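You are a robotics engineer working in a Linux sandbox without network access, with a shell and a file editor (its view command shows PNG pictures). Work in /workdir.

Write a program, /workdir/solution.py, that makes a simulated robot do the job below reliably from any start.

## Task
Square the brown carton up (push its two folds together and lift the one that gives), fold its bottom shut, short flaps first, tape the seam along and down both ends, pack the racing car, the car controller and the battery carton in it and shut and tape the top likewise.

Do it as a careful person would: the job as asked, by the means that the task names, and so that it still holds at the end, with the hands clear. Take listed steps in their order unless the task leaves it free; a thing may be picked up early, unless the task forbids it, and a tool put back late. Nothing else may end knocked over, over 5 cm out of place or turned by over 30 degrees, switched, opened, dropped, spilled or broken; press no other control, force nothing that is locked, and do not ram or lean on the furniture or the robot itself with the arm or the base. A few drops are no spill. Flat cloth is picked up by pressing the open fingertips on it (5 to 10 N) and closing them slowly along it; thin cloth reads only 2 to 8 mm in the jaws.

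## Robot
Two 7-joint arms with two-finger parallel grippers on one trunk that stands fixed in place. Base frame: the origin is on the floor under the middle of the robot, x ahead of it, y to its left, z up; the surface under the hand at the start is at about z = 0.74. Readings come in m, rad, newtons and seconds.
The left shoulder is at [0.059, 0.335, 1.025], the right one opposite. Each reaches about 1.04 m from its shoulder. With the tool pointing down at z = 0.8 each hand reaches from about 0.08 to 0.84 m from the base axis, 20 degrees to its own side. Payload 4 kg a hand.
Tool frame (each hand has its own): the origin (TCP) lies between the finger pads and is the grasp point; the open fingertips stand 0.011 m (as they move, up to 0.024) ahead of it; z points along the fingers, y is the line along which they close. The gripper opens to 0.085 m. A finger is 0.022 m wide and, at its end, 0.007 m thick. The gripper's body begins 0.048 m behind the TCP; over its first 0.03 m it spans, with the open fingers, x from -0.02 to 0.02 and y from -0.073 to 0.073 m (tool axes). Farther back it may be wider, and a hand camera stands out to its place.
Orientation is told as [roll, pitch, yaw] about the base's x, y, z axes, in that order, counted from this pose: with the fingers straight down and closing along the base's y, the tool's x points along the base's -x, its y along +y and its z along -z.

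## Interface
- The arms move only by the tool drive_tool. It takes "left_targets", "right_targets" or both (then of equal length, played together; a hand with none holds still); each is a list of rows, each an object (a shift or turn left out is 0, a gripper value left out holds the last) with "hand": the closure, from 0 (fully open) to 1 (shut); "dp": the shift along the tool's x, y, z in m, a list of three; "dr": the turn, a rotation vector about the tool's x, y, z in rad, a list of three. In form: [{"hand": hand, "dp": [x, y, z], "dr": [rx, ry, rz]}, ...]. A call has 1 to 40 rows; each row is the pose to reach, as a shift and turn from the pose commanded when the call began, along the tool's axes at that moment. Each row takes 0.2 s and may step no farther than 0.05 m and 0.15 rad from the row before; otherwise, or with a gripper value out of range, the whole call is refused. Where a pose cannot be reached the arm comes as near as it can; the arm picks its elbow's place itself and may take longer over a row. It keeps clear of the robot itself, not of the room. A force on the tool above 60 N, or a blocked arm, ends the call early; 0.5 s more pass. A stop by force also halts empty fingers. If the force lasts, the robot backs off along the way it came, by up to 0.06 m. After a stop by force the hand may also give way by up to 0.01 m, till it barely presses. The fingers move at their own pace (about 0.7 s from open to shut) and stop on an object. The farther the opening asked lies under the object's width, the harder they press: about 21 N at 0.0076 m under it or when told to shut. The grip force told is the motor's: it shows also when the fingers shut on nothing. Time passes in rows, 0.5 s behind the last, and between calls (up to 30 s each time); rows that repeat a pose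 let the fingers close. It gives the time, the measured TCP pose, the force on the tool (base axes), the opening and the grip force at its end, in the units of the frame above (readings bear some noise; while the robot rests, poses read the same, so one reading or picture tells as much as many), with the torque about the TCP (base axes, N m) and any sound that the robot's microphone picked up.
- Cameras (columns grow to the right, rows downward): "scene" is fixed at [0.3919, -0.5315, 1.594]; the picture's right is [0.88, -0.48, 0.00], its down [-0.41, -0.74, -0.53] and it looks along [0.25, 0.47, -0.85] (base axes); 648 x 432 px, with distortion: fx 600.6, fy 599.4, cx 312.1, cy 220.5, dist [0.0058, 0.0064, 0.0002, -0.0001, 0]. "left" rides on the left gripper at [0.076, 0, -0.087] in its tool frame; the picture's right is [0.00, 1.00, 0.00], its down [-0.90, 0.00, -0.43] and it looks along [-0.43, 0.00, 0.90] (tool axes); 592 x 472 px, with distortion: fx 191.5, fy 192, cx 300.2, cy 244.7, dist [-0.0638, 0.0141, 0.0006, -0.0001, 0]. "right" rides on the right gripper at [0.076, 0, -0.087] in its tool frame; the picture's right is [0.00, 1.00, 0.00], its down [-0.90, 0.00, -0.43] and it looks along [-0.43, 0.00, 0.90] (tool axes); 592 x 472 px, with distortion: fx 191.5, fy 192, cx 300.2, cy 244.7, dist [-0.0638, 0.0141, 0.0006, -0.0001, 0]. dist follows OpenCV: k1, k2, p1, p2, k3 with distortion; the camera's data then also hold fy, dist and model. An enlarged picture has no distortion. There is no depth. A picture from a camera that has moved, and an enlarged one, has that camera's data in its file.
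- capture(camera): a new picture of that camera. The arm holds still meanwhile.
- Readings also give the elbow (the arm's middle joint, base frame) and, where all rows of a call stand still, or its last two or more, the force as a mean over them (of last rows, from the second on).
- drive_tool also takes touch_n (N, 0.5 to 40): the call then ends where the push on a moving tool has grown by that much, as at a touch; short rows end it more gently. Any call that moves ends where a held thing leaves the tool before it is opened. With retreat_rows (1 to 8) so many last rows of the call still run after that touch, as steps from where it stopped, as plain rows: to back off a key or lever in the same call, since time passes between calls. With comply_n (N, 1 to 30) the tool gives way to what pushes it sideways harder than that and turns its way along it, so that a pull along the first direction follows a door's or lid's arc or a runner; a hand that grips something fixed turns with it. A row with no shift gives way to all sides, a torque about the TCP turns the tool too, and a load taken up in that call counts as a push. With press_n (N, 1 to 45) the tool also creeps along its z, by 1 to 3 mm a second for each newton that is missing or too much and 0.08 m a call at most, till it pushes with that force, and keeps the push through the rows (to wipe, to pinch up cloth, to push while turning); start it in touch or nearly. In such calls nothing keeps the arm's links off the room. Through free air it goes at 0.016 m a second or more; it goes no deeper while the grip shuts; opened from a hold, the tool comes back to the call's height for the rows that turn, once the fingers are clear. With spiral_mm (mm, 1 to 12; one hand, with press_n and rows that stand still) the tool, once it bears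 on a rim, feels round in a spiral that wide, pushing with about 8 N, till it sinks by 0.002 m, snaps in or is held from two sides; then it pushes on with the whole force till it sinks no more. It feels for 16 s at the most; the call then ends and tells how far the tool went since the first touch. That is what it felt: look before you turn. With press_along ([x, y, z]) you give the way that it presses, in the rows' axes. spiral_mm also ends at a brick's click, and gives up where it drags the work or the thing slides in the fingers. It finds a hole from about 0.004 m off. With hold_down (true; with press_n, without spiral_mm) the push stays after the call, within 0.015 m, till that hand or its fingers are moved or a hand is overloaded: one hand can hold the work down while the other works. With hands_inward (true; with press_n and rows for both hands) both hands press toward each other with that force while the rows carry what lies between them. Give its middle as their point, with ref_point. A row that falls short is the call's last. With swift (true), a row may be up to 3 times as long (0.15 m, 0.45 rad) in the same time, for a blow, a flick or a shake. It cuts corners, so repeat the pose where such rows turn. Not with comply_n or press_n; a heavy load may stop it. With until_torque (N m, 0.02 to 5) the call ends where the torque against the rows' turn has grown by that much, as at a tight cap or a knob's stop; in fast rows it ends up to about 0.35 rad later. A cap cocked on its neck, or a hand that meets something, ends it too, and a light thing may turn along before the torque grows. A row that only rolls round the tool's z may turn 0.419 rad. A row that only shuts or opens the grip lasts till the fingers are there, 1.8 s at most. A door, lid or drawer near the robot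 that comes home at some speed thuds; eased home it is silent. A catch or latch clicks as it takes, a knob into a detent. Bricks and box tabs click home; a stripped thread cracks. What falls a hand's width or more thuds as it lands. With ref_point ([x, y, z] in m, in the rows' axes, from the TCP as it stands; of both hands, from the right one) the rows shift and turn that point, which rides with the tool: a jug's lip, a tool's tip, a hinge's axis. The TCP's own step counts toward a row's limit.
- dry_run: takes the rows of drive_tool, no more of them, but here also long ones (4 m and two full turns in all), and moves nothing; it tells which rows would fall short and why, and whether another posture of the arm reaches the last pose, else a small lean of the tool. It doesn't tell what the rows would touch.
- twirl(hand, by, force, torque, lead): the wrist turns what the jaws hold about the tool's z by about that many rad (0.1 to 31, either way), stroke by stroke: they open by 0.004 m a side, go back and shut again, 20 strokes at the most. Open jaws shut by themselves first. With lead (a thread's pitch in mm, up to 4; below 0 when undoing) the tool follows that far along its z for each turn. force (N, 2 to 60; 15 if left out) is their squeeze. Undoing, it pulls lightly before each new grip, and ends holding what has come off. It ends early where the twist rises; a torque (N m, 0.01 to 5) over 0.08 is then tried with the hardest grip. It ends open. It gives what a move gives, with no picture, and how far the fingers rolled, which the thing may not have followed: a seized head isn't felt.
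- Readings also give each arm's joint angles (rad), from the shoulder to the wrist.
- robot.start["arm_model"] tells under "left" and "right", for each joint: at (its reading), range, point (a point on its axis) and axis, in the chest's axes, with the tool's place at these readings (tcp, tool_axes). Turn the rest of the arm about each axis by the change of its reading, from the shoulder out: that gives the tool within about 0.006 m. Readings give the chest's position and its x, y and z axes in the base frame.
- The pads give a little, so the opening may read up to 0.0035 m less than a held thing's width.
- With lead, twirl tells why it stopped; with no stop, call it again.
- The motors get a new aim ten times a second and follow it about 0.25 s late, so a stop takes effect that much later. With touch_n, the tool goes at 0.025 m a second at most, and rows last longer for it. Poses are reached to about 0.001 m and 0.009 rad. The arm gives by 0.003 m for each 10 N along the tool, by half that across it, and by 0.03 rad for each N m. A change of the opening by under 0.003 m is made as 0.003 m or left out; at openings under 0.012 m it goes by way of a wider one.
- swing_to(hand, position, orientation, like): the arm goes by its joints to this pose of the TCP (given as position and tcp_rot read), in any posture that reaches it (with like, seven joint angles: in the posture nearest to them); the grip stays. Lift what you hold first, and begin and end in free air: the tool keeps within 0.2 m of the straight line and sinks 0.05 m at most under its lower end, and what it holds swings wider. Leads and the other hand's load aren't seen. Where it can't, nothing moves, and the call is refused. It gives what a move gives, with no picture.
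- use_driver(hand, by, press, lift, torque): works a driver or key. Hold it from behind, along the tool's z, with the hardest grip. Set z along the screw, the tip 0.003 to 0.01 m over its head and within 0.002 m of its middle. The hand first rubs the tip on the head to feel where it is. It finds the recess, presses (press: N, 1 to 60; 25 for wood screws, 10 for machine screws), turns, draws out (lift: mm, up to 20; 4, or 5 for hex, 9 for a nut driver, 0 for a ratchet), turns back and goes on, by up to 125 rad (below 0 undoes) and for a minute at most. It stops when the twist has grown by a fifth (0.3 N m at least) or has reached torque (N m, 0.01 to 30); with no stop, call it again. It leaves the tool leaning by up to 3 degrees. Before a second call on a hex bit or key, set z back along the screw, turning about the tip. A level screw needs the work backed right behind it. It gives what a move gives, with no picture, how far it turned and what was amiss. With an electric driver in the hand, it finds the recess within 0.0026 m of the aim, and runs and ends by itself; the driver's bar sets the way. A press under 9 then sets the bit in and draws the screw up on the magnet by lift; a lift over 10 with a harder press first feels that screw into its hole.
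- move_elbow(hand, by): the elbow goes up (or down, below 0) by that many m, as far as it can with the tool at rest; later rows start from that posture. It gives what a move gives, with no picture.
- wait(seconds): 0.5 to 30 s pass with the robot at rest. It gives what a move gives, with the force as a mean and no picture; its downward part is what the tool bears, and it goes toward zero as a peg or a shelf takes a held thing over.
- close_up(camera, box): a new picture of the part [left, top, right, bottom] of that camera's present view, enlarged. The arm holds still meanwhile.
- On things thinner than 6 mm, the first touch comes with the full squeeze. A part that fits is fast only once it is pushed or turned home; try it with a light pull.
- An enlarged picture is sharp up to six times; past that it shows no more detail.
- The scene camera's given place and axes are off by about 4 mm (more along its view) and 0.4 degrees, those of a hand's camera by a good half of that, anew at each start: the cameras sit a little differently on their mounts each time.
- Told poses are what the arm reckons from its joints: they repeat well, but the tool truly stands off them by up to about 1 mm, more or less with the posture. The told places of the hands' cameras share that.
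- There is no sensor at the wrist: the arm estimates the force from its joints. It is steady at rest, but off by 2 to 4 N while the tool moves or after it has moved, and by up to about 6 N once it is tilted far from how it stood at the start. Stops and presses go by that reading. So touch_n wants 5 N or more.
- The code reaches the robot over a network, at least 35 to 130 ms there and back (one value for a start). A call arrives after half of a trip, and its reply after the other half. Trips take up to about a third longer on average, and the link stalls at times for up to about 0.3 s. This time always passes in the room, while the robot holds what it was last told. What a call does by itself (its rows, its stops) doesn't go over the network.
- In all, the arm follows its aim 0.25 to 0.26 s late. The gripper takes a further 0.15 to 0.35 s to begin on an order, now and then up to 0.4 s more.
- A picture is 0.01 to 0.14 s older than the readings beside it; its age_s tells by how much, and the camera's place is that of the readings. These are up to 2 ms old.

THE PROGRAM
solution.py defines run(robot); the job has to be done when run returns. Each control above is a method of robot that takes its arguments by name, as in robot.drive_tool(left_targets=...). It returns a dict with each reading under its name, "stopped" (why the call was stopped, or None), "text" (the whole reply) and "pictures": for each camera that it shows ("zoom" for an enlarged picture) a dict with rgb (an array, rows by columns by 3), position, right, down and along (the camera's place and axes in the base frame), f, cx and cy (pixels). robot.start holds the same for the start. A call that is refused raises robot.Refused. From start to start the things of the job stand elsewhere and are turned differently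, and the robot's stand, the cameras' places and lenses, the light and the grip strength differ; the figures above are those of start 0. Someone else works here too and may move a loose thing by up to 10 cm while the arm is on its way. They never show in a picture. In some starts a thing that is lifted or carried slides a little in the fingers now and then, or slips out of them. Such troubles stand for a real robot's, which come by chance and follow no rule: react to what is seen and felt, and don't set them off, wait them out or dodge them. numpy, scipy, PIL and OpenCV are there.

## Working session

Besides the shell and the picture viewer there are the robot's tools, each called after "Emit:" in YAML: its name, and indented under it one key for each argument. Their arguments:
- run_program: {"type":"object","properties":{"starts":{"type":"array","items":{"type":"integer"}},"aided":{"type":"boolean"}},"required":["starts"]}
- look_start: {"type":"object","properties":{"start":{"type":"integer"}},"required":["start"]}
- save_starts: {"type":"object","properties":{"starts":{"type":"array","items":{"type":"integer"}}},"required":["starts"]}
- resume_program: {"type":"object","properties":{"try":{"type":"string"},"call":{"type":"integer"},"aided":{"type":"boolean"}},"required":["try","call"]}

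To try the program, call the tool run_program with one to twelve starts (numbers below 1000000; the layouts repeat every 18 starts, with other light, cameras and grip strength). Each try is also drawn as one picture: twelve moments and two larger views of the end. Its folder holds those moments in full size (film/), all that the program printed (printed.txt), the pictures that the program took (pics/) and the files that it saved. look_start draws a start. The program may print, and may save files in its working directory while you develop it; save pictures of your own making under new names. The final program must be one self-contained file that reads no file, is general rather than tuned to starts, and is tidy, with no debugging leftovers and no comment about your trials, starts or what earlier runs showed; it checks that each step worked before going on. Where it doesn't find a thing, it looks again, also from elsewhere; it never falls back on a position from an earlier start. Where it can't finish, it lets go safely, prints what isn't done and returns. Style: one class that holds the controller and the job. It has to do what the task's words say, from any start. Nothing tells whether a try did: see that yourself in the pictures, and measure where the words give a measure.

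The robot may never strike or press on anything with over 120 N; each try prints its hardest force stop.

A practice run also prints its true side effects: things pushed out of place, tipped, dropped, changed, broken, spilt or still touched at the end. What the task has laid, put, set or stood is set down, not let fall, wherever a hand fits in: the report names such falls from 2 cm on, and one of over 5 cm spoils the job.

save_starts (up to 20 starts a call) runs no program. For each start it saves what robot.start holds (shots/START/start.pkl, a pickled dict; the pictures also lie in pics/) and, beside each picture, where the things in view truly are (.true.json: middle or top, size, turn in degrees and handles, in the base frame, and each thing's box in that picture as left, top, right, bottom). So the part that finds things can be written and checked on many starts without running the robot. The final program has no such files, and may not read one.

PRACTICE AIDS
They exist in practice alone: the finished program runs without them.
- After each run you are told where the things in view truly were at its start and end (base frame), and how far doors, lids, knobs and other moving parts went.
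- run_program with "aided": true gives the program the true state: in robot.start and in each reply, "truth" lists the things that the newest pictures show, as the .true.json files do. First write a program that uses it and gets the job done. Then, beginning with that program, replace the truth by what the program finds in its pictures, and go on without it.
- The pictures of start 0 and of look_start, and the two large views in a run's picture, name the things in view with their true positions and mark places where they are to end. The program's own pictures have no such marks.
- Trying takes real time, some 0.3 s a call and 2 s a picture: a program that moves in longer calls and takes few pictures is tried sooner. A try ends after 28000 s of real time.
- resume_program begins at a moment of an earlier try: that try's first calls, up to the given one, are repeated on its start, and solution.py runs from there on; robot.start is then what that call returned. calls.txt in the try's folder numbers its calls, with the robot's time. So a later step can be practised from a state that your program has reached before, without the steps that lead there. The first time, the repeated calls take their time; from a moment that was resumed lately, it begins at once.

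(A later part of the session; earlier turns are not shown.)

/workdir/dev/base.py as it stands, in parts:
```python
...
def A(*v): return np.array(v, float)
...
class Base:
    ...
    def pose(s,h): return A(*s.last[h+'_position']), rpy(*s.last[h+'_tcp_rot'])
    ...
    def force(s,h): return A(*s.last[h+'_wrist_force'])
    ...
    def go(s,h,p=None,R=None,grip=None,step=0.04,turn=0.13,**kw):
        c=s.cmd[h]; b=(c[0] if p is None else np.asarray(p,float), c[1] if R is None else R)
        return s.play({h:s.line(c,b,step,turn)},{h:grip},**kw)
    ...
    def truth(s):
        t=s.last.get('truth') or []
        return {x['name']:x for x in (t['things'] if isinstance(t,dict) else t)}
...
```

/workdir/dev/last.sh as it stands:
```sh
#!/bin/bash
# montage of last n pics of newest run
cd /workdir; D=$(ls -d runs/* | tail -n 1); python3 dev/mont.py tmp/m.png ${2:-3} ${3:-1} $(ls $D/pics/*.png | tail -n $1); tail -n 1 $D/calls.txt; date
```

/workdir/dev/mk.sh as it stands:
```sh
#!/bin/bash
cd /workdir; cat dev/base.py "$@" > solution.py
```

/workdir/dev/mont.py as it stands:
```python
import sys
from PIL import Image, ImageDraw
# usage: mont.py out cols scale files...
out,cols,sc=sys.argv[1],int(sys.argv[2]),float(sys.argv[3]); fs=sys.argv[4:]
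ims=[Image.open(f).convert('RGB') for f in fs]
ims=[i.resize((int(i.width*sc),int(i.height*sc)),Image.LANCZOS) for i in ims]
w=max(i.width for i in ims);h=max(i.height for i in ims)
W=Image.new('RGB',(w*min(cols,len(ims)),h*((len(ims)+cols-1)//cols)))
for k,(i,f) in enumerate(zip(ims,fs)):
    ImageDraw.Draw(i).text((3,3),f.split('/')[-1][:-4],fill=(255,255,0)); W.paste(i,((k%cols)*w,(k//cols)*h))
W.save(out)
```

Emit:
resume_program:
  try: "006_start13"
  call: 7
  aided: true

```text
start 13: the program ran to its end; ended at 35 s after 16 calls; force stops 0; side effects: parcel left is still touched; parcel gun is still touched; picture: runs/011_start13/film.png
truly, at the start (base frame, m): brown carton middle [0.652, -0.14, 0.742], turned -82.0 degrees; racing car middle [0.596, 0.073, 0.758], turned 126.0 degrees; brown carton inside top [0.608, -0.146, 0.828], turned -82.0 degrees; car controller middle [0.718, 0.102, 0.756], turned 115.0 degrees; battery carton middle [0.861, 0.111, 0.766], turned 143.0 degrees; brown carton back bottom flap middle [0.584, -0.321, 0.752], turned to 0.0 degrees (shut 90.0, open 0.0); brown carton front bottom flap middle [0.559, -0.153, 0.742], turned to 0.0 degrees (shut 90.0, open 0.0); brown carton left bottom flap middle [0.558, -0.118, 0.749], turned to 0.0 degrees (shut 90.0, open 0.0); brown carton right bottom flap middle [0.593, -0.356, 0.745], turned to -0.0 degrees (shut 90.0, open 0.0); brown carton back wall middle [0.677, -0.308, 0.752], turned to 178.0 degrees (shut 90.0, open 0.0); brown carton left wall middle [0.647, -0.105, 0.749], turned to 2.0 degrees (shut 90.0, open 0.0); brown carton right wall middle [0.682, -0.343, 0.745], turned to 2.0 degrees (shut 90.0, open 0.0); spoiler middle [0.665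, 0.255, 0.771], turned -90.0 degrees; lamp bar middle [0.62, 0.328, 0.76], turned -90.0 degrees; brown carton back top flap middle [0.77, -0.294, 0.752], turned to 0.0 degrees (shut 90.0, open 0.0); brown carton left top flap middle [0.736, -0.092, 0.749], turned to 0.0 degrees (shut 90.0, open 0.0)
truly, at the end (base frame, m): racing car middle [0.594, 0.078, 0.758], turned 125.0 degrees; brown carton inside top [0.463, -0.081, 0.828], turned -97.0 degrees; car controller middle [0.718, 0.102, 0.756], turned 115.0 degrees; battery carton middle [0.861, 0.111, 0.766], turned 143.0 degrees; brown carton left wall middle [0.511, -0.051, 0.749], turned to 2.0 degrees (shut 90.0, open 0.0); red tape gun middle [0.6, -0.227, 0.942], turned 62.0 degrees; brown carton front top flap middle [0.6, -0.098, 0.742], turned to 0.0 degrees (shut 90.0, open 0.0); brown carton left top flap middle [0.6, -0.062, 0.749], turned to -0.0 degrees (shut 90.0, open 0.0); brown carton front bottom flap middle [0.414, -0.075, 0.742], turned to 0.1 degrees (shut 90.0, open 0.0); brown carton left bottom flap middle [0.422, -0.04, 0.749], turned to 0.0 degrees (shut 90.0, open 0.0); brown carton back wall middle [0.486, -0.255, 0.752], turned to 178.0 degrees (shut 90.0, open 0.0); brown carton back top flap middle [0.579, -0.266, 0.752], turned to 0.0 degrees (shut 90.0, open 0.0); brown carton right wall middle [0.482, -0.29, 0.745], turned to 2.0 degrees (shut 90.0, open 0.0); brown carton back bottom flap middle [0.393, -0.243, 0.752], turned to 0.0 degrees (shut 90.0, open 0.0); carton leaflet middle [0.946, -0.23, 0.873], turned -92.0 degrees; spoiler middle [0.665, 0.255, 0.771], turned -90.0 degrees
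truly, parts that move: brown carton back bottom flap turns from 90 (shut) to 0 (open) degrees: 0 at the start, 0 to 0 on the way, 0 at the end; brown carton front bottom flap turns from 90 (shut) to 0 (open) degrees: 0 at the start, 0 to 0.1 on the way, 0.1 at the end; brown carton left bottom flap turns from 90 (shut) to 0 (open) degrees: 0 at the start, 0 to 0 on the way, 0 at the end; brown carton right bottom flap turns from 90 (shut) to 0 (open) degrees: -0 at the start, -0 to -0 on the way, -0 at the end; brown carton back wall turns from 90 (shut) to 0 (open) degrees: 178 at the start, 178 to 178 on the way, 178 at the end; brown carton left wall turns from 90 (shut) to 0 (open) degrees: 2 at the start, 2 to 2 on the way, 2 at the end; brown carton right wall turns from 90 (shut) to 0 (open) degrees: 2 at the start, 2 to 2 on the way, 2 at the end; brown carton back top flap turns from 90 (shut) to 0 (open) degrees: 0 at the start, 0 to 0 on the way, 0 at the end
grip l t18.7 [0.4198 0.1998 0.9497] err [-0.1  0.1  0. ] rot [0.    0.    1.567] F [ 1.1 -1.2 -0.5] M [ 0.1   0.01 -0.12] w 0.0853 0.1
grip r t18.7 [ 0.5653 -0.5965  0.7694] err [-0.3637 -0.2085  0.4   ] rot [ 0.002 -0.009 -2.648] F [ 0.1  1.  -0.8] M [ 0.04 -0.03  0.06] w 0.022 23.3
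lift l t21.2 [0.4199 0.1998 0.9497] err [0.  0.1 0. ] rot [0.    0.    1.567] F [ 1.1 -1.2 -0.5] M [ 0.1   0.01 -0.11] w 0.0853 0.0
lift r t21.2 [ 0.5656 -0.5971  0.8001] err [-0.0637 -0.8085  1.1   ] rot [ 0.     0.    -2.648] F [ 0.5 -1.4 -3.7] M [ 0.2   0.12 -0.11] w 0.022 22.9
{'name': 'red tape gun', 'centre': [0.594, -0.562, 0.793], 'size': [0.307, 0.125, 0.058], 'yaw': 28.0, 'tilt': 10, 'foot_top_z': [0.738, 0.849], 'handles': [[0.521, -0.621, 0.81]]}
up l t29.0 [0.4199 0.1998 0.9497] err [0.  0.1 0. ] rot [0.    0.    1.567] F [ 1.  -1.3 -0.2] M [ 0.2   0.08 -0.08] w 0.0853 0.1
up r t29.0 [ 0.5691 -0.2504  0.9786] err [-0.0474 -0.4    -1.1905] rot [-1.567 -1.227  3.138] F [-0.8  3.9 -5.2] M [-0.18 -0.18 -0.33] w 0.022 22.7
[-0.677, 1.131, -0.468, 1.415, -0.955, 1.546, -0.405] [0.3519, -0.572, 1.2059]
NOTE t33.7 ["stopped in row 1 (left hand): the force on the tool changed by as much as was asked; the commanded pose now lies on the row's line, as far along as the tool got"]
hold l t34.5 [ 0.5202 -0.1204  0.7778] err [0.  0.  2.7] rot [-0.002  0.729  2.033] F [0.8 0.6 6.7] M [-0.11  0.21 -0.3 ] w 0.0 13.3
hold r t34.5 [ 0.5691 -0.2502  0.9788] err [-0.0474 -0.2    -0.9905] rot [-1.566 -1.227  3.136] F [ 0.2  2.9 -4.6] M [-0.31  0.01 -0.13] w 0.022 22.9
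{'name': 'red tape gun', 'centre': [0.6, -0.227, 0.942], 'size': [0.307, 0.125, 0.058], 'yaw': 62.0, 'tilt': 120, 'foot_top_z': [0.784, 1.1], 'handles': [[0.558, -0.276, 1.011]]}
```

```bash
cd /workdir; dev/last.sh 3
```

```text
23 34.8 s capture
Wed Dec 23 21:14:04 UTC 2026
```

View /workdir/tmp/m.png

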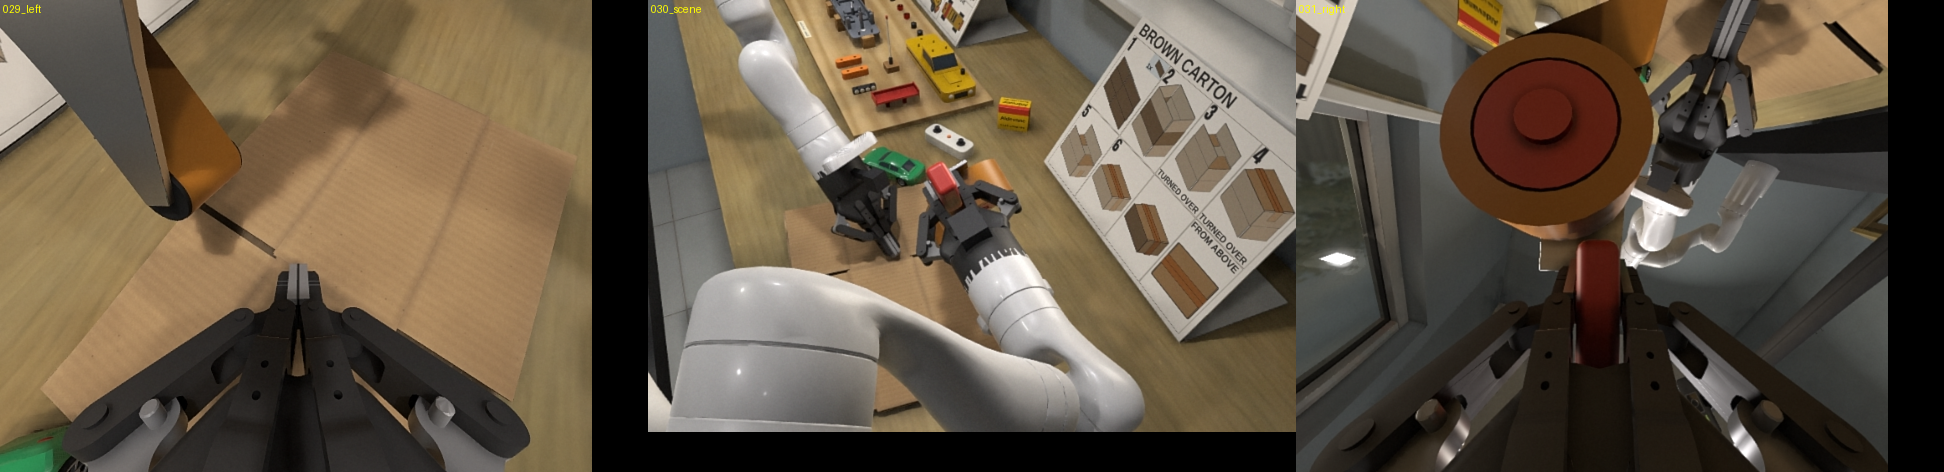

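```bash
cd /workdir; cat > dev/e4.py <<'EOF'
Z=A(0,0,1); X=A(1,0,0); Y=A(0,1,0)
def inhand(s):
    g=s.truth().get('red tape gun')
    if not g: return None
    p,R=s.pose('right'); c=R.T@(A(*g['centre'])-p); d=R.T@(A(*g['handles'][0])-A(*g['centre']))
    return c,d,math.degrees(math.atan2(-d[2],-d[0]))
def run(robot):
    s=Base(robot); s.note=lambda:print([l for l in s.last['text'].split('\n') if not l.startswith(('left_','right_','chest','t:','truth'))and 'joints allow' not in l] or '',end='')
    s.cmd['left']=(s.cmd['left'][0]-0.003*Z,s.cmd['left'][1])
    c,d,b=inhand(s); print(c,d,b); b=math.radians(b)
    ut=A(math.cos(b),0,math.sin(b)); wt=A(math.sin(b),0,-math.cos(b)); vt=np.cross(wt,ut); G=np.column_stack([ut,vt,wt]); rol=c+G@A(0.1415,-0.05,0)
    def gp(P,al,sd=-X):
        al=math.radians(al); u=-(math.cos(al)*sd+math.sin(al)*Z); v=-math.sin(al)*sd+math.cos(al)*Z
        R=np.column_stack([u,v,np.cross(u,v)])@G.T
        return P-R@rol,R
    def rep(tag):
        s.last=robot.wait(seconds=0.5); p,R=s.pose('right'); print(tag,p+R@rol,'F',s.force('right'),'w',s.last['right_grip_width'],inhand(s),'L',s.force('left'))
    s.go('right',*gp(A(0.58,-0.25,0.80),70),step=0.02); rep('air')
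    s.go('right',*gp(A(0.58,-0.25,0.75),70),touch_n=5); rep('touch')
    p,R=s.cmd['right']; P=p+R@rol; P[2]-=0.001
    for k in range(1,6):
        s.go('right',*gp(P-0.025*k*X,70),step=0.005); rep('roll%d'%k)
    robot.capture(camera='left')
    P=P-0.125*X
    s.go('right',*gp(P-0.02*X+0.03*Z,70),step=0.005); rep('lift')
    robot.capture(camera='left')
    P=P-0.02*X+0.03*Z
    for al in (90,105,120):
        s.go('right',*gp(P,al),step=0.01); rep('tilt%d'%al)
    robot.capture(camera='left')
    s.go('right',*gp(P-0.02*X+0.02*Z,120),step=0.005); rep('pull')
    robot.capture(camera='left'); print(s.truth().keys())
EOF
dev/mk.sh dev/kin.py dev/e4.py
```

```text
(no output)
```

Emit:
resume_program:
  try: "011_start13"
  call: 23
  aided: true

```text
start 13: the program ran to its end; ended at 69 s after 28 calls; force stops 0; side effects: parcel left is still touched; parcel gun is still touched; picture: runs/012_start13/film.png
truly, at the start (base frame, m): brown carton middle [0.652, -0.14, 0.742], turned -82.0 degrees; racing car middle [0.596, 0.073, 0.758], turned 126.0 degrees; brown carton inside top [0.608, -0.146, 0.828], turned -82.0 degrees; car controller middle [0.718, 0.102, 0.756], turned 115.0 degrees; battery carton middle [0.861, 0.111, 0.766], turned 143.0 degrees; brown carton back bottom flap middle [0.584, -0.321, 0.752], turned to 0.0 degrees (shut 90.0, open 0.0); brown carton front bottom flap middle [0.559, -0.153, 0.742], turned to 0.0 degrees (shut 90.0, open 0.0); brown carton left bottom flap middle [0.558, -0.118, 0.749], turned to 0.0 degrees (shut 90.0, open 0.0); brown carton right bottom flap middle [0.593, -0.356, 0.745], turned to -0.0 degrees (shut 90.0, open 0.0); brown carton back wall middle [0.677, -0.308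, 0.752], turned to 178.0 degrees (shut 90.0, open 0.0); brown carton left wall middle [0.647, -0.105, 0.749], turned to 2.0 degrees (shut 90.0, open 0.0); brown carton right wall middle [0.682, -0.343, 0.745], turned to 2.0 degrees (shut 90.0, open 0.0); spoiler middle [0.665, 0.255, 0.771], turned -90.0 degrees; lamp bar middle [0.62, 0.328, 0.76], turned -90.0 degrees; brown carton back top flap middle [0.77, -0.294, 0.752], turned to 0.0 degrees (shut 90.0, open 0.0); brown carton left top flap middle [0.736, -0.092, 0.749], turned to 0.0 degrees (shut 90.0, open 0.0)
truly, at the end (base frame, m): racing car middle [0.594, 0.078, 0.758], turned 125.0 degrees; brown carton inside top [0.463, -0.081, 0.828], turned -97.0 degrees; car controller middle [0.718, 0.102, 0.756], turned 115.0 degrees; battery carton middle [0.861, 0.111, 0.766], turned 143.0 degrees; brown carton left wall middle [0.511, -0.052, 0.749], turned to 2.0 degrees (shut 90.0, open 0.0); red tape gun middle [0.53, -0.25, 0.934], turned -180.0 degrees; brown carton front top flap middle [0.6, -0.098, 0.742], turned to 0.0 degrees (shut 90.0, open 0.0); brown carton left top flap middle [0.601, -0.063, 0.749], turned to 0.0 degrees (shut 90.0, open 0.0); brown carton front bottom flap middle [0.414, -0.075, 0.742], turned to 0.1 degrees (shut 90.0, open 0.0); brown carton left bottom flap middle [0.422, -0.04, 0.749], turned to 0.0 degrees (shut 90.0, open 0.0); brown carton back wall middle [0.486, -0.255, 0.752], turned to 178.0 degrees (shut 90.0, open 0.0); brown carton back top flap middle [0.579, -0.266, 0.752], turned to 0.0 degrees (shut 90.0, open 0.0); brown carton right wall middle [0.482, -0.29, 0.745], turned to 2.0 degrees (shut 90.0, open 0.0); brown carton back bottom flap middle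 [0.393, -0.243, 0.752], turned to 0.0 degrees (shut 90.0, open 0.0); brown carton right top flap middle [0.571, -0.301, 0.745], turned to -0.0 degrees (shut 90.0, open 0.0); brown carton right bottom flap middle [0.393, -0.279, 0.745], turned to -0.0 degrees (shut 90.0, open 0.0)
truly, parts that move: brown carton back bottom flap turns from 90 (shut) to 0 (open) degrees: 0 at the start, 0 to 0 on the way, 0 at the end; brown carton front bottom flap turns from 90 (shut) to 0 (open) degrees: 0 at the start, 0 to 0.1 on the way, 0.1 at the end; brown carton left bottom flap turns from 90 (shut) to 0 (open) degrees: 0 at the start, 0 to 0 on the way, 0 at the end; brown carton right bottom flap turns from 90 (shut) to 0 (open) degrees: -0 at the start, -0 to -0 on the way, -0 at the end; brown carton back wall turns from 90 (shut) to 0 (open) degrees: 178 at the start, 178 to 178 on the way, 178 at the end; brown carton left wall turns from 90 (shut) to 0 (open) degrees: 2 at the start, 2 to 2 on the way, 2 at the end; brown carton right wall turns from 90 (shut) to 0 (open) degrees: 2 at the start, 2 to 2 on the way, 2 at the end; brown carton back top flap turns from 90 (shut) to 0 (open) degrees: 0 at the start, 0 to 0 on the way, 0 at the end
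5739095) L [0.8 0.2 6.9]
["stopped in row 1 (right hand): the force on the tool changed by as much as was asked; the commanded pose now lies on the row's line, as far along as the tool got"]touch [ 0.5803 -0.2493  0.7873] F [ 1.4  3.5 -6.1] w 0.022 (array([ 0.0443, -0.0173,  0.0236]), array([-0.0789,  0.0168, -0.0503]), 32.509394505739095) L [ 1.7 -0.8  2.6]
roll1 [ 0.5553 -0.2499  0.7869] F [-1.3  3.4 -4.4] w 0.022 (array([ 0.0451, -0.0168,  0.023 ]), array([-0.0794,  0.0171, -0.0494]), 31.89349835909815) L [ 1.5 -0.6  2.4]
roll2 [ 0.5304 -0.2497  0.7868] F [ 1.1  2.7 -5.2] w 0.022 (array([ 0.0446, -0.0167,  0.0236]), array([-0.0788,  0.0171, -0.0503]), 32.535910461058556) L [ 1.5 -0.7  2.6]
roll3 [ 0.5054 -0.25    0.787 ] F [-0.8  2.2 -5.1] w 0.022 (array([ 0.045 , -0.0165,  0.0233]), array([-0.0791,  0.0162, -0.0491]), 31.80601402233679) L [ 1.6 -0.8  2.5]
roll4 [ 0.4801 -0.2503  0.787 ] F [ 0.9  2.2 -5.8] w 0.022 (array([ 0.045 , -0.0169,  0.0235]), array([-0.0793,  0.0171, -0.0494]), 31.922922816016495) L [ 1.5 -0.7  2.5]
roll5 [ 0.455  -0.2504  0.7877] F [-0.9  3.1 -4. ] w 0.022 (array([ 0.0447, -0.0169,  0.0236]), array([-0.0789,  0.0172, -0.0501]), 32.44785443863917) L [ 1.6 -0.7  2.5]
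lift [ 0.4356 -0.2506  0.8174] F [ 1.2  2.  -5.6] w 0.022 (array([ 0.0446, -0.0176,  0.0235]), array([-0.0788,  0.0171, -0.0502]), 32.506486219816) L [ 1.6 -0.7  2.5]
tilt90 [ 0.4359 -0.2513  0.8173] F [ 0.   3.4 -5. ] w 0.022 (array([ 0.0448, -0.0171,  0.0235]), array([-0.0788,  0.0168, -0.0495]), 32.12743649046547) L [ 1.5 -0.7  2.6]
tilt105 [ 0.4354 -0.2511  0.8171] F [ 0.   2.6 -5.2] w 0.022 (array([ 0.0454, -0.0174,  0.0236]), array([-0.0795,  0.017 , -0.0499]), 32.11990105139289) L [ 1.8 -0.6  2.4]
tilt120 [ 0.4349 -0.2515  0.8174] F [-0.2  1.9 -1.8] w 0.022 (array([ 0.0449, -0.0176,  0.0237]), array([-0.0787,  0.0171, -0.0496]), 32.25976147089479) L [ 2.  -0.5  2.5]
pull [ 0.4153 -0.251   0.8372] F [-1.3  1.9 -4.2] w 0.022 (array([ 0.0452, -0.0172,  0.0233]), array([-0.0787,  0.0171, -0.0496]), 32.25976147089479) L [ 2.  -0.5  2.4]
dict_keys(['racing car', 'brown carton inside', 'car controller', 'battery carton', 'brown carton left wall', 'red tape gun', 'brown carton front top flap', 'brown carton left top flap', 'brown carton front bottom flap', 'brown carton left bottom flap', 'brown carton back wall', 'brown carton back top flap', 'brown carton right wall', 'brown carton back bottom flap', 'brown carton right top flap', 'brown carton right bottom flap'])
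```

```bash
cd /workdir; dev/last.sh 4 2; head -n 4 runs/012*/printed.txt
```

```text
51 69.3 s capture
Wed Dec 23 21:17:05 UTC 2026
[ 0.045  -0.0167  0.0233] [-0.079   0.0163 -0.0491] 31.874306022286202
air [ 0.5801 -0.2502  0.7999] F [ 2.3  1.8 -2.9] w 0.022 (array([ 0.0449, -0.0173,  0.0239]), array([-0.0789,  0.0168, -0.0503]), 32.509394505739095) L [0.8 0.2 6.9]
["stopped in row 1 (right hand): the force on the tool changed by as much as was asked; the commanded pose now lies on the row's line, as far along as the tool got"]touch [ 0.5803 -0.2493  0.7873] F [ 1.4  3.5 -6.1] w 0.022 (array([ 0.0443, -0.0173,  0.0236]), array([-0.0789,  0.0168, -0.0503]), 32.509394505739095) L [ 1.7 -0.8  2.6]
roll1 [ 0.5553 -0.2499  0.7869] F [-1.3  3.4 -4.4] w 0.022 (array([ 0.0451, -0.0168,  0.023 ]), array([-0.0794,  0.0171, -0.0494]), 31.89349835909815) L [ 1.5 -0.6  2.4]
```

View /workdir/tmp/m.png

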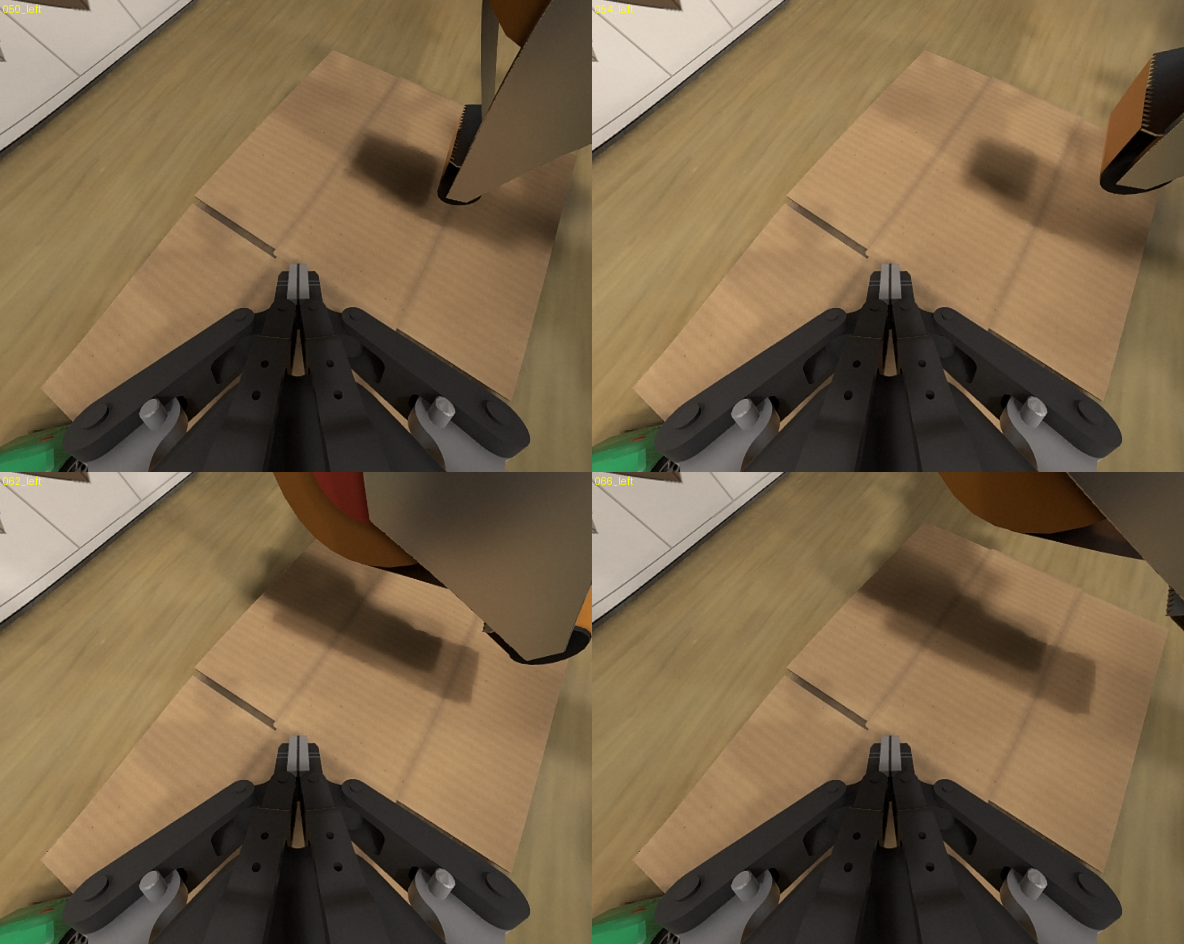

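```bash
cd /workdir; python3 - <<'EOF'
s=open('dev/e4.py').read()
s=s.replace("""    s.go('right',*gp(A(0.58,-0.25,0.75),70),touch_n=5); rep('touch')
    p,R=s.cmd['right']; P=p+R@rol; P[2]-=0.001
""","""    s.go('left',s.cmd['left'][0]-0.004*Z)
    for z in (0.77,0.765,0.762):
        P=A(0.58,-0.25,z); s.go('right',*gp(P,70),step=0.005); rep('touch')
""")
s=s.replace("inhand(s),'L',s.force('left'))","'%s %.1f'%(inhand(s)[0]*1000,inhand(s)[2]))")
open('dev/e4.py','w').write(s)
EOF
dev/mk.sh dev/kin.py dev/e4.py
```

```text
(no output)
```

Emit:
resume_program:
  try: "011_start13"
  call: 23
  aided: true

```text
start 13: the program ran to its end; ended at 75 s after 33 calls; force stops 0; side effects: parcel left is still touched; parcel gun is still touched; picture: runs/013_start13/film.png
truly, at the start (base frame, m): brown carton middle [0.652, -0.14, 0.742], turned -82.0 degrees; racing car middle [0.596, 0.073, 0.758], turned 126.0 degrees; brown carton inside top [0.608, -0.146, 0.828], turned -82.0 degrees; car controller middle [0.718, 0.102, 0.756], turned 115.0 degrees; battery carton middle [0.861, 0.111, 0.766], turned 143.0 degrees; brown carton back bottom flap middle [0.584, -0.321, 0.752], turned to 0.0 degrees (shut 90.0, open 0.0); brown carton front bottom flap middle [0.559, -0.153, 0.742], turned to 0.0 degrees (shut 90.0, open 0.0); brown carton left bottom flap middle [0.558, -0.118, 0.749], turned to 0.0 degrees (shut 90.0, open 0.0); brown carton right bottom flap middle [0.593, -0.356, 0.745], turned to -0.0 degrees (shut 90.0, open 0.0); brown carton back wall middle [0.677, -0.308, 0.752], turned to 178.0 degrees (shut 90.0, open 0.0); brown carton left wall middle [0.647, -0.105, 0.749], turned to 2.0 degrees (shut 90.0,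 open 0.0); brown carton right wall middle [0.682, -0.343, 0.745], turned to 2.0 degrees (shut 90.0, open 0.0); spoiler middle [0.665, 0.255, 0.771], turned -90.0 degrees; lamp bar middle [0.62, 0.328, 0.76], turned -90.0 degrees; brown carton back top flap middle [0.77, -0.294, 0.752], turned to 0.0 degrees (shut 90.0, open 0.0); brown carton left top flap middle [0.736, -0.092, 0.749], turned to 0.0 degrees (shut 90.0, open 0.0)
truly, at the end (base frame, m): racing car middle [0.594, 0.078, 0.758], turned 125.0 degrees; brown carton inside top [0.463, -0.081, 0.828], turned -97.0 degrees; car controller middle [0.718, 0.102, 0.756], turned 115.0 degrees; battery carton middle [0.861, 0.111, 0.766], turned 143.0 degrees; brown carton left wall middle [0.512, -0.052, 0.749], turned to 2.0 degrees (shut 90.0, open 0.0); red tape gun middle [0.53, -0.25, 0.909], turned -180.0 degrees; brown carton front top flap middle [0.6, -0.098, 0.742], turned to 0.1 degrees (shut 90.0, open 0.0); brown carton left top flap middle [0.601, -0.063, 0.749], turned to 0.0 degrees (shut 90.0, open 0.0); brown carton front bottom flap middle [0.414, -0.075, 0.742], turned to 0.1 degrees (shut 90.0, open 0.0); brown carton left bottom flap middle [0.422, -0.041, 0.749], turned to 0.0 degrees (shut 90.0, open 0.0); brown carton back wall middle [0.486, -0.255, 0.752], turned to 178.0 degrees (shut 90.0, open 0.0); brown carton back top flap middle [0.58, -0.267, 0.751], turned to 0.4 degrees (shut 90.0, open 0.0); brown carton right wall middle [0.482, -0.29, 0.745], turned to 2.0 degrees (shut 90.0, open 0.0); brown carton back bottom flap middle [0.393, -0.243, 0.752], turned to 0.0 degrees (shut 90.0, open 0.0); brown carton right top flap middle [0.571, -0.301, 0.745], turned to -0.0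 degrees (shut 90.0, open 0.0); brown carton right bottom flap middle [0.393, -0.279, 0.745], turned to -0.0 degrees (shut 90.0, open 0.0)
truly, parts that move: brown carton back bottom flap turns from 90 (shut) to 0 (open) degrees: 0 at the start, 0 to 0 on the way, 0 at the end; brown carton front bottom flap turns from 90 (shut) to 0 (open) degrees: 0 at the start, 0 to 0.1 on the way, 0.1 at the end; brown carton left bottom flap turns from 90 (shut) to 0 (open) degrees: 0 at the start, 0 to 0 on the way, 0 at the end; brown carton right bottom flap turns from 90 (shut) to 0 (open) degrees: -0 at the start, -0 to -0 on the way, -0 at the end; brown carton back wall turns from 90 (shut) to 0 (open) degrees: 178 at the start, 178 to 178 on the way, 178 at the end; brown carton left wall turns from 90 (shut) to 0 (open) degrees: 2 at the start, 2 to 2 on the way, 2 at the end; brown carton right wall turns from 90 (shut) to 0 (open) degrees: 2 at the start, 2 to 2 on the way, 2 at the end; brown carton back top flap turns from 90 (shut) to 0 (open) degrees: 0 at the start, 0 to 0.4 on the way, 0.4 at the end
[ 0.0447 -0.0168  0.0233] [-0.079   0.0163 -0.0491] 31.874306022286202
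air [ 0.5808 -0.2496  0.8001] F [-1.1  4.1 -3.6] w 0.022 [ 44.8942 -16.7475  23.3215] 32.3
touch [ 0.5808 -0.2493  0.77  ] F [ 0.   0.5 -2.5] w 0.022 [ 44.4467 -16.7832  23.8678] 32.3
touch [ 0.58   -0.2496  0.7658] F [-1.5  2.  -3.4] w 0.022 [ 45.6526 -17.2543  23.8661] 32.2
touch [ 0.5819 -0.2493  0.7653] F [-0.4  1.9  3.4] w 0.022 [ 45.2171 -16.7602  23.1303] 31.6
roll1 [ 0.5594 -0.2491  0.7651] F [0.4 1.6 2.7] w 0.022 [ 44.6276 -16.7232  23.7147] 32.3
roll2 [ 0.5343 -0.2495  0.7653] F [1.4 1.9 1.8] w 0.022 [ 45.1322 -16.7425  23.3209] 31.6
roll3 [ 0.5099 -0.2494  0.7652] F [2.  4.2 4.7] w 0.022 [ 45.2119 -17.1551  23.2915] 31.7
roll4 [ 0.4847 -0.2497  0.7652] F [0.6 2.7 3.5] w 0.022 [ 45.0674 -17.448   23.5715] 31.7
roll5 [ 0.4588 -0.2493  0.7652] F [2.4 3.2 3.5] w 0.022 [ 45.1164 -16.6766  23.0133] 31.7
lift [ 0.4355 -0.2492  0.792 ] F [ 0.4  2.5 -3.9] w 0.022 [ 45.0962 -17.0667  23.0147] 31.7
tilt90 [ 0.4346 -0.25    0.7914] F [-0.1  2.9 -4.6] w 0.022 [ 44.7607 -17.3409  23.1208] 31.9
tilt105 [ 0.4354 -0.2506  0.7919] F [-1.1  2.2 -4. ] w 0.022 [ 44.2159 -17.6152  23.3084] 32.0
tilt120 [ 0.4353 -0.2496  0.7918] F [-0.3  3.  -2.7] w 0.022 [ 45.1927 -17.0216  23.6948] 31.9
pull [ 0.4158 -0.2497  0.8118] F [ 0.4  1.  -5.4] w 0.022 [ 44.9269 -17.4546  23.6509] 31.9
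dict_keys(['racing car', 'brown carton inside', 'car controller', 'battery carton', 'brown carton left wall', 'red tape gun', 'brown carton front top flap', 'brown carton left top flap', 'brown carton front bottom flap', 'brown carton left bottom flap', 'brown carton back wall', 'brown carton back top flap', 'brown carton right wall', 'brown carton back bottom flap', 'spoiler', 'carton leaflet'])
```

```bash
cd /workdir; dev/last.sh 4 2
```

```text
56 74.9 s capture
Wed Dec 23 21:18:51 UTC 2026
```

View /workdir/tmp/m.png

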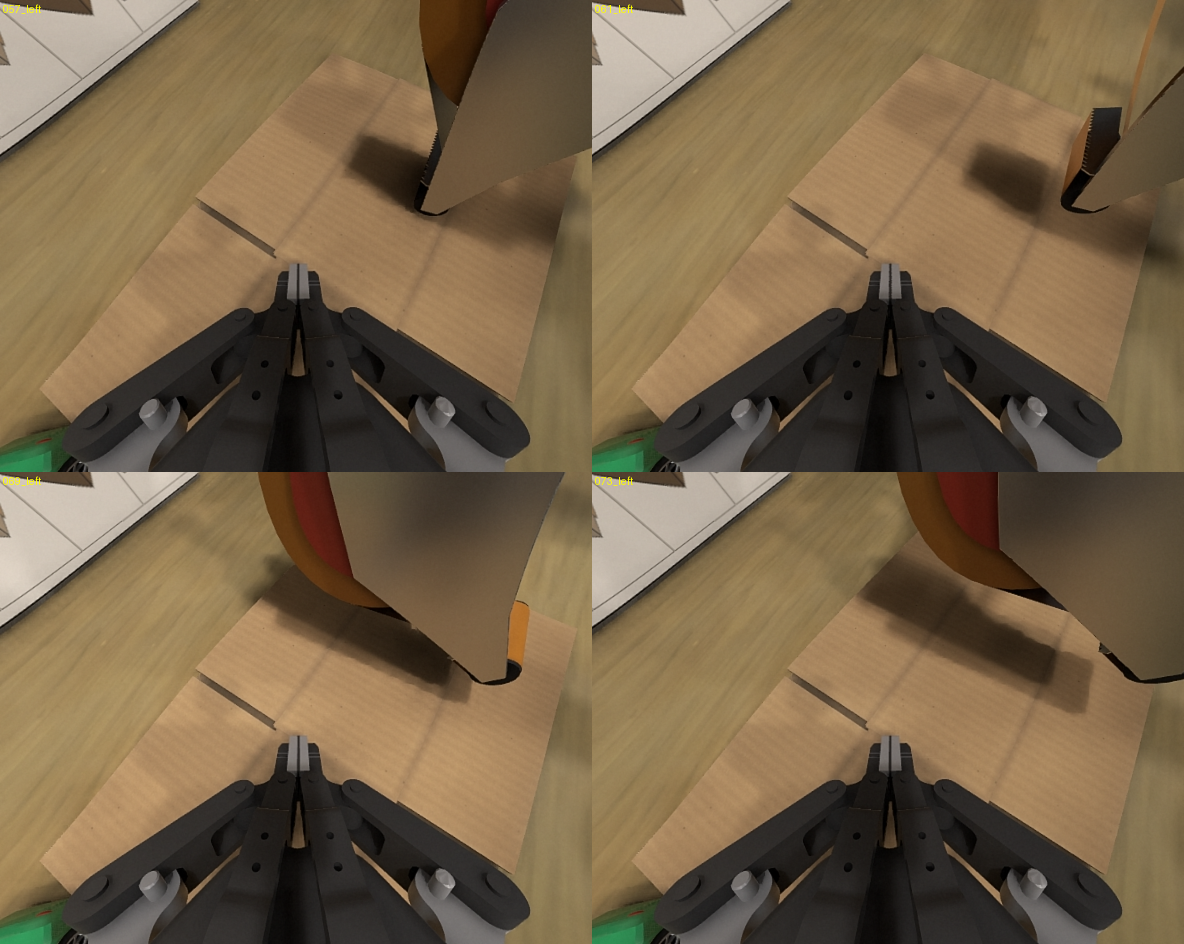

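```bash
cd /workdir; python3 - <<'EOF'
s=open('dev/e4.py').read()
i=s.index("    s.go('right',*gp(A(0.58,-0.25,0.80)")
s=s[:i]+"""    s.go('left',s.cmd['left'][0]-0.004*Z)
    s.go('right',*gp(A(0.53,-0.25,0.79),128),step=0.02); rep('air')
    P=A(0.53,-0.25,0.759); s.go('right',*gp(P,128),step=0.005); rep('touch')
    robot.capture(camera='left')
    s.go('right',*gp(P-0.03*X,128),step=0.005); rep('roll')
    s.go('right',*gp(P-0.06*X,90),step=0.005); rep('roll')
    s.go('right',*gp(P-0.10*X,90),step=0.005); rep('roll')
    robot.capture(camera='left')
    s.go('right',*gp(P-0.10*X+0.02*Z,90),step=0.01)
    s.go('right',*gp(A(0.53,-0.25,0.78),85),step=0.02)
    P=A(0.53,-0.25,0.755); s.go('right',*gp(P,85),step=0.005); rep('hard')
    s.go('right',*gp(P-0.08*X,85),step=0.005); rep('roll')
    robot.capture(camera='left')
    s.go('right',*gp(P+0.03*X,85),step=0.005); rep('rollback')
    robot.capture(camera='left')
"""
open('dev/e4.py','w').write(s)
EOF
dev/mk.sh dev/kin.py dev/e4.py
```

```text
(no output)
```

Emit:
resume_program:
  try: "011_start13"
  call: 23
  aided: true

```text
start 13: the program ran to its end; ended at 74 s after 23 calls; force stops 0; side effects: parcel left is still touched; parcel gun is still touched; picture: runs/014_start13/film.png
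truly, at the start (base frame, m): brown carton middle [0.652, -0.14, 0.742], turned -82.0 degrees; racing car middle [0.596, 0.073, 0.758], turned 126.0 degrees; brown carton inside top [0.608, -0.146, 0.828], turned -82.0 degrees; car controller middle [0.718, 0.102, 0.756], turned 115.0 degrees; battery carton middle [0.861, 0.111, 0.766], turned 143.0 degrees; brown carton back bottom flap middle [0.584, -0.321, 0.752], turned to 0.0 degrees (shut 90.0, open 0.0); brown carton front bottom flap middle [0.559, -0.153, 0.742], turned to 0.0 degrees (shut 90.0, open 0.0); brown carton left bottom flap middle [0.558, -0.118, 0.749], turned to 0.0 degrees (shut 90.0, open 0.0); brown carton right bottom flap middle [0.593, -0.356, 0.745], turned to -0.0 degrees (shut 90.0, open 0.0); brown carton back wall middle [0.677, -0.308, 0.752], turned to 178.0 degrees (shut 90.0, open 0.0); brown carton left wall middle [0.647, -0.105, 0.749], turned to 2.0 degrees (shut 90.0, open 0.0); brown carton right wall middle [0.682, -0.343, 0.745], turned to 2.0 degrees (shut 90.0, open 0.0); spoiler middle [0.665, 0.255, 0.771], turned -90.0 degrees; lamp bar middle [0.62, 0.328, 0.76], turned -90.0 degrees; brown carton back top flap middle [0.77, -0.294, 0.752], turned to 0.0 degrees (shut 90.0, open 0.0); brown carton left top flap middle [0.736, -0.092, 0.749], turned to 0.0 degrees (shut 90.0, open 0.0)
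truly, at the end (base frame, m): racing car middle [0.594, 0.078, 0.758], turned 125.0 degrees; brown carton inside top [0.464, -0.081, 0.828], turned -97.0 degrees; car controller middle [0.718, 0.102, 0.756], turned 115.0 degrees; battery carton middle [0.861, 0.111, 0.766], turned 143.0 degrees; red tape gun middle [0.595, -0.259, 0.909], turned -73.0 degrees; brown carton left wall middle [0.512, -0.052, 0.749], turned to 2.0 degrees (shut 90.0, open 0.0); brown carton front top flap middle [0.601, -0.098, 0.742], turned to 0.1 degrees (shut 90.0, open 0.0); brown carton left top flap middle [0.601, -0.063, 0.749], turned to 0.0 degrees (shut 90.0, open 0.0); brown carton front bottom flap middle [0.415, -0.075, 0.742], turned to 0.1 degrees (shut 90.0, open 0.0); brown carton left bottom flap middle [0.423, -0.04, 0.749], turned to 0.0 degrees (shut 90.0, open 0.0); brown carton back wall middle [0.486, -0.255, 0.752], turned to 178.0 degrees (shut 90.0, open 0.0); brown carton back top flap middle [0.58, -0.267, 0.752], turned to 0.0 degrees (shut 90.0, open 0.0); brown carton right wall middle [0.482, -0.29, 0.745], turned to 2.0 degrees (shut 90.0, open 0.0); brown carton back bottom flap middle [0.393, -0.243, 0.751], turned to 0.4 degrees (shut 90.0, open 0.0); brown carton right top flap middle [0.571, -0.301, 0.745], turned to 0.1 degrees (shut 90.0, open 0.0); brown carton right bottom flap middle [0.393, -0.279, 0.745], turned to -0.0 degrees (shut 90.0, open 0.0)
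truly, parts that move: brown carton back bottom flap turns from 90 (shut) to 0 (open) degrees: 0 at the start, 0 to 0.4 on the way, 0.4 at the end; brown carton front bottom flap turns from 90 (shut) to 0 (open) degrees: 0 at the start, 0 to 0.1 on the way, 0.1 at the end; brown carton left bottom flap turns from 90 (shut) to 0 (open) degrees: 0 at the start, 0 to 0 on the way, 0 at the end; brown carton right bottom flap turns from 90 (shut) to 0 (open) degrees: -0 at the start, -0 to -0 on the way, -0 at the end; brown carton back wall turns from 90 (shut) to 0 (open) degrees: 178 at the start, 178 to 178 on the way, 178 at the end; brown carton left wall turns from 90 (shut) to 0 (open) degrees: 2 at the start, 2 to 2 on the way, 2 at the end; brown carton right wall turns from 90 (shut) to 0 (open) degrees: 2 at the start, 2 to 2 on the way, 2 at the end; brown carton back top flap turns from 90 (shut) to 0 (open) degrees: 0 at the start, 0 to 0 on the way, 0 at the end
[ 0.0447 -0.0168  0.0233] [-0.079   0.0163 -0.0491] 31.874306022286202
air [ 0.5309 -0.2481  0.7888] F [ 0.1  2.6 -5.3] w 0.022 [ 45.1755 -17.7101  23.9703] 32.4
touch [ 0.5254 -0.2478  0.7624] F [2.  2.1 4.5] w 0.0223 [ 45.1732 -16.8266  23.6707] 31.7
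roll [ 0.4971 -0.2475  0.7616] F [0.2 2.3 1.9] w 0.0223 [ 46.1075 -16.3117  23.1846] 31.0
roll [ 0.4679 -0.2463  0.7596] F [0.9 2.9 8.8] w 0.0249 [ 47.2025 -11.4488  21.478 ] 29.0
roll [ 0.4281 -0.2462  0.7591] F [1.6 1.7 9. ] w 0.0249 [ 46.9571 -11.0944  20.9004] 28.5
hard [ 0.5323 -0.2427  0.7645] F [ 0.8  4.2 19.7] w 0.022 [ 45.452  -15.948   22.9303] 31.1
roll [ 0.4514 -0.248   0.7531] F [-0.6  2.4  0.8] w 0.022 [ 42.0717 -16.5908  10.2999] 12.7
rollback [ 0.5613 -0.2468  0.7539] F [-1.1  1.7 -4. ] w 0.022 [ 42.0232 -16.9291  10.1259] 12.8
```

```bash
cd /workdir; dev/last.sh 4 4 0.8
```

```text
46 74.4 s capture
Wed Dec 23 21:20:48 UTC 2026
```

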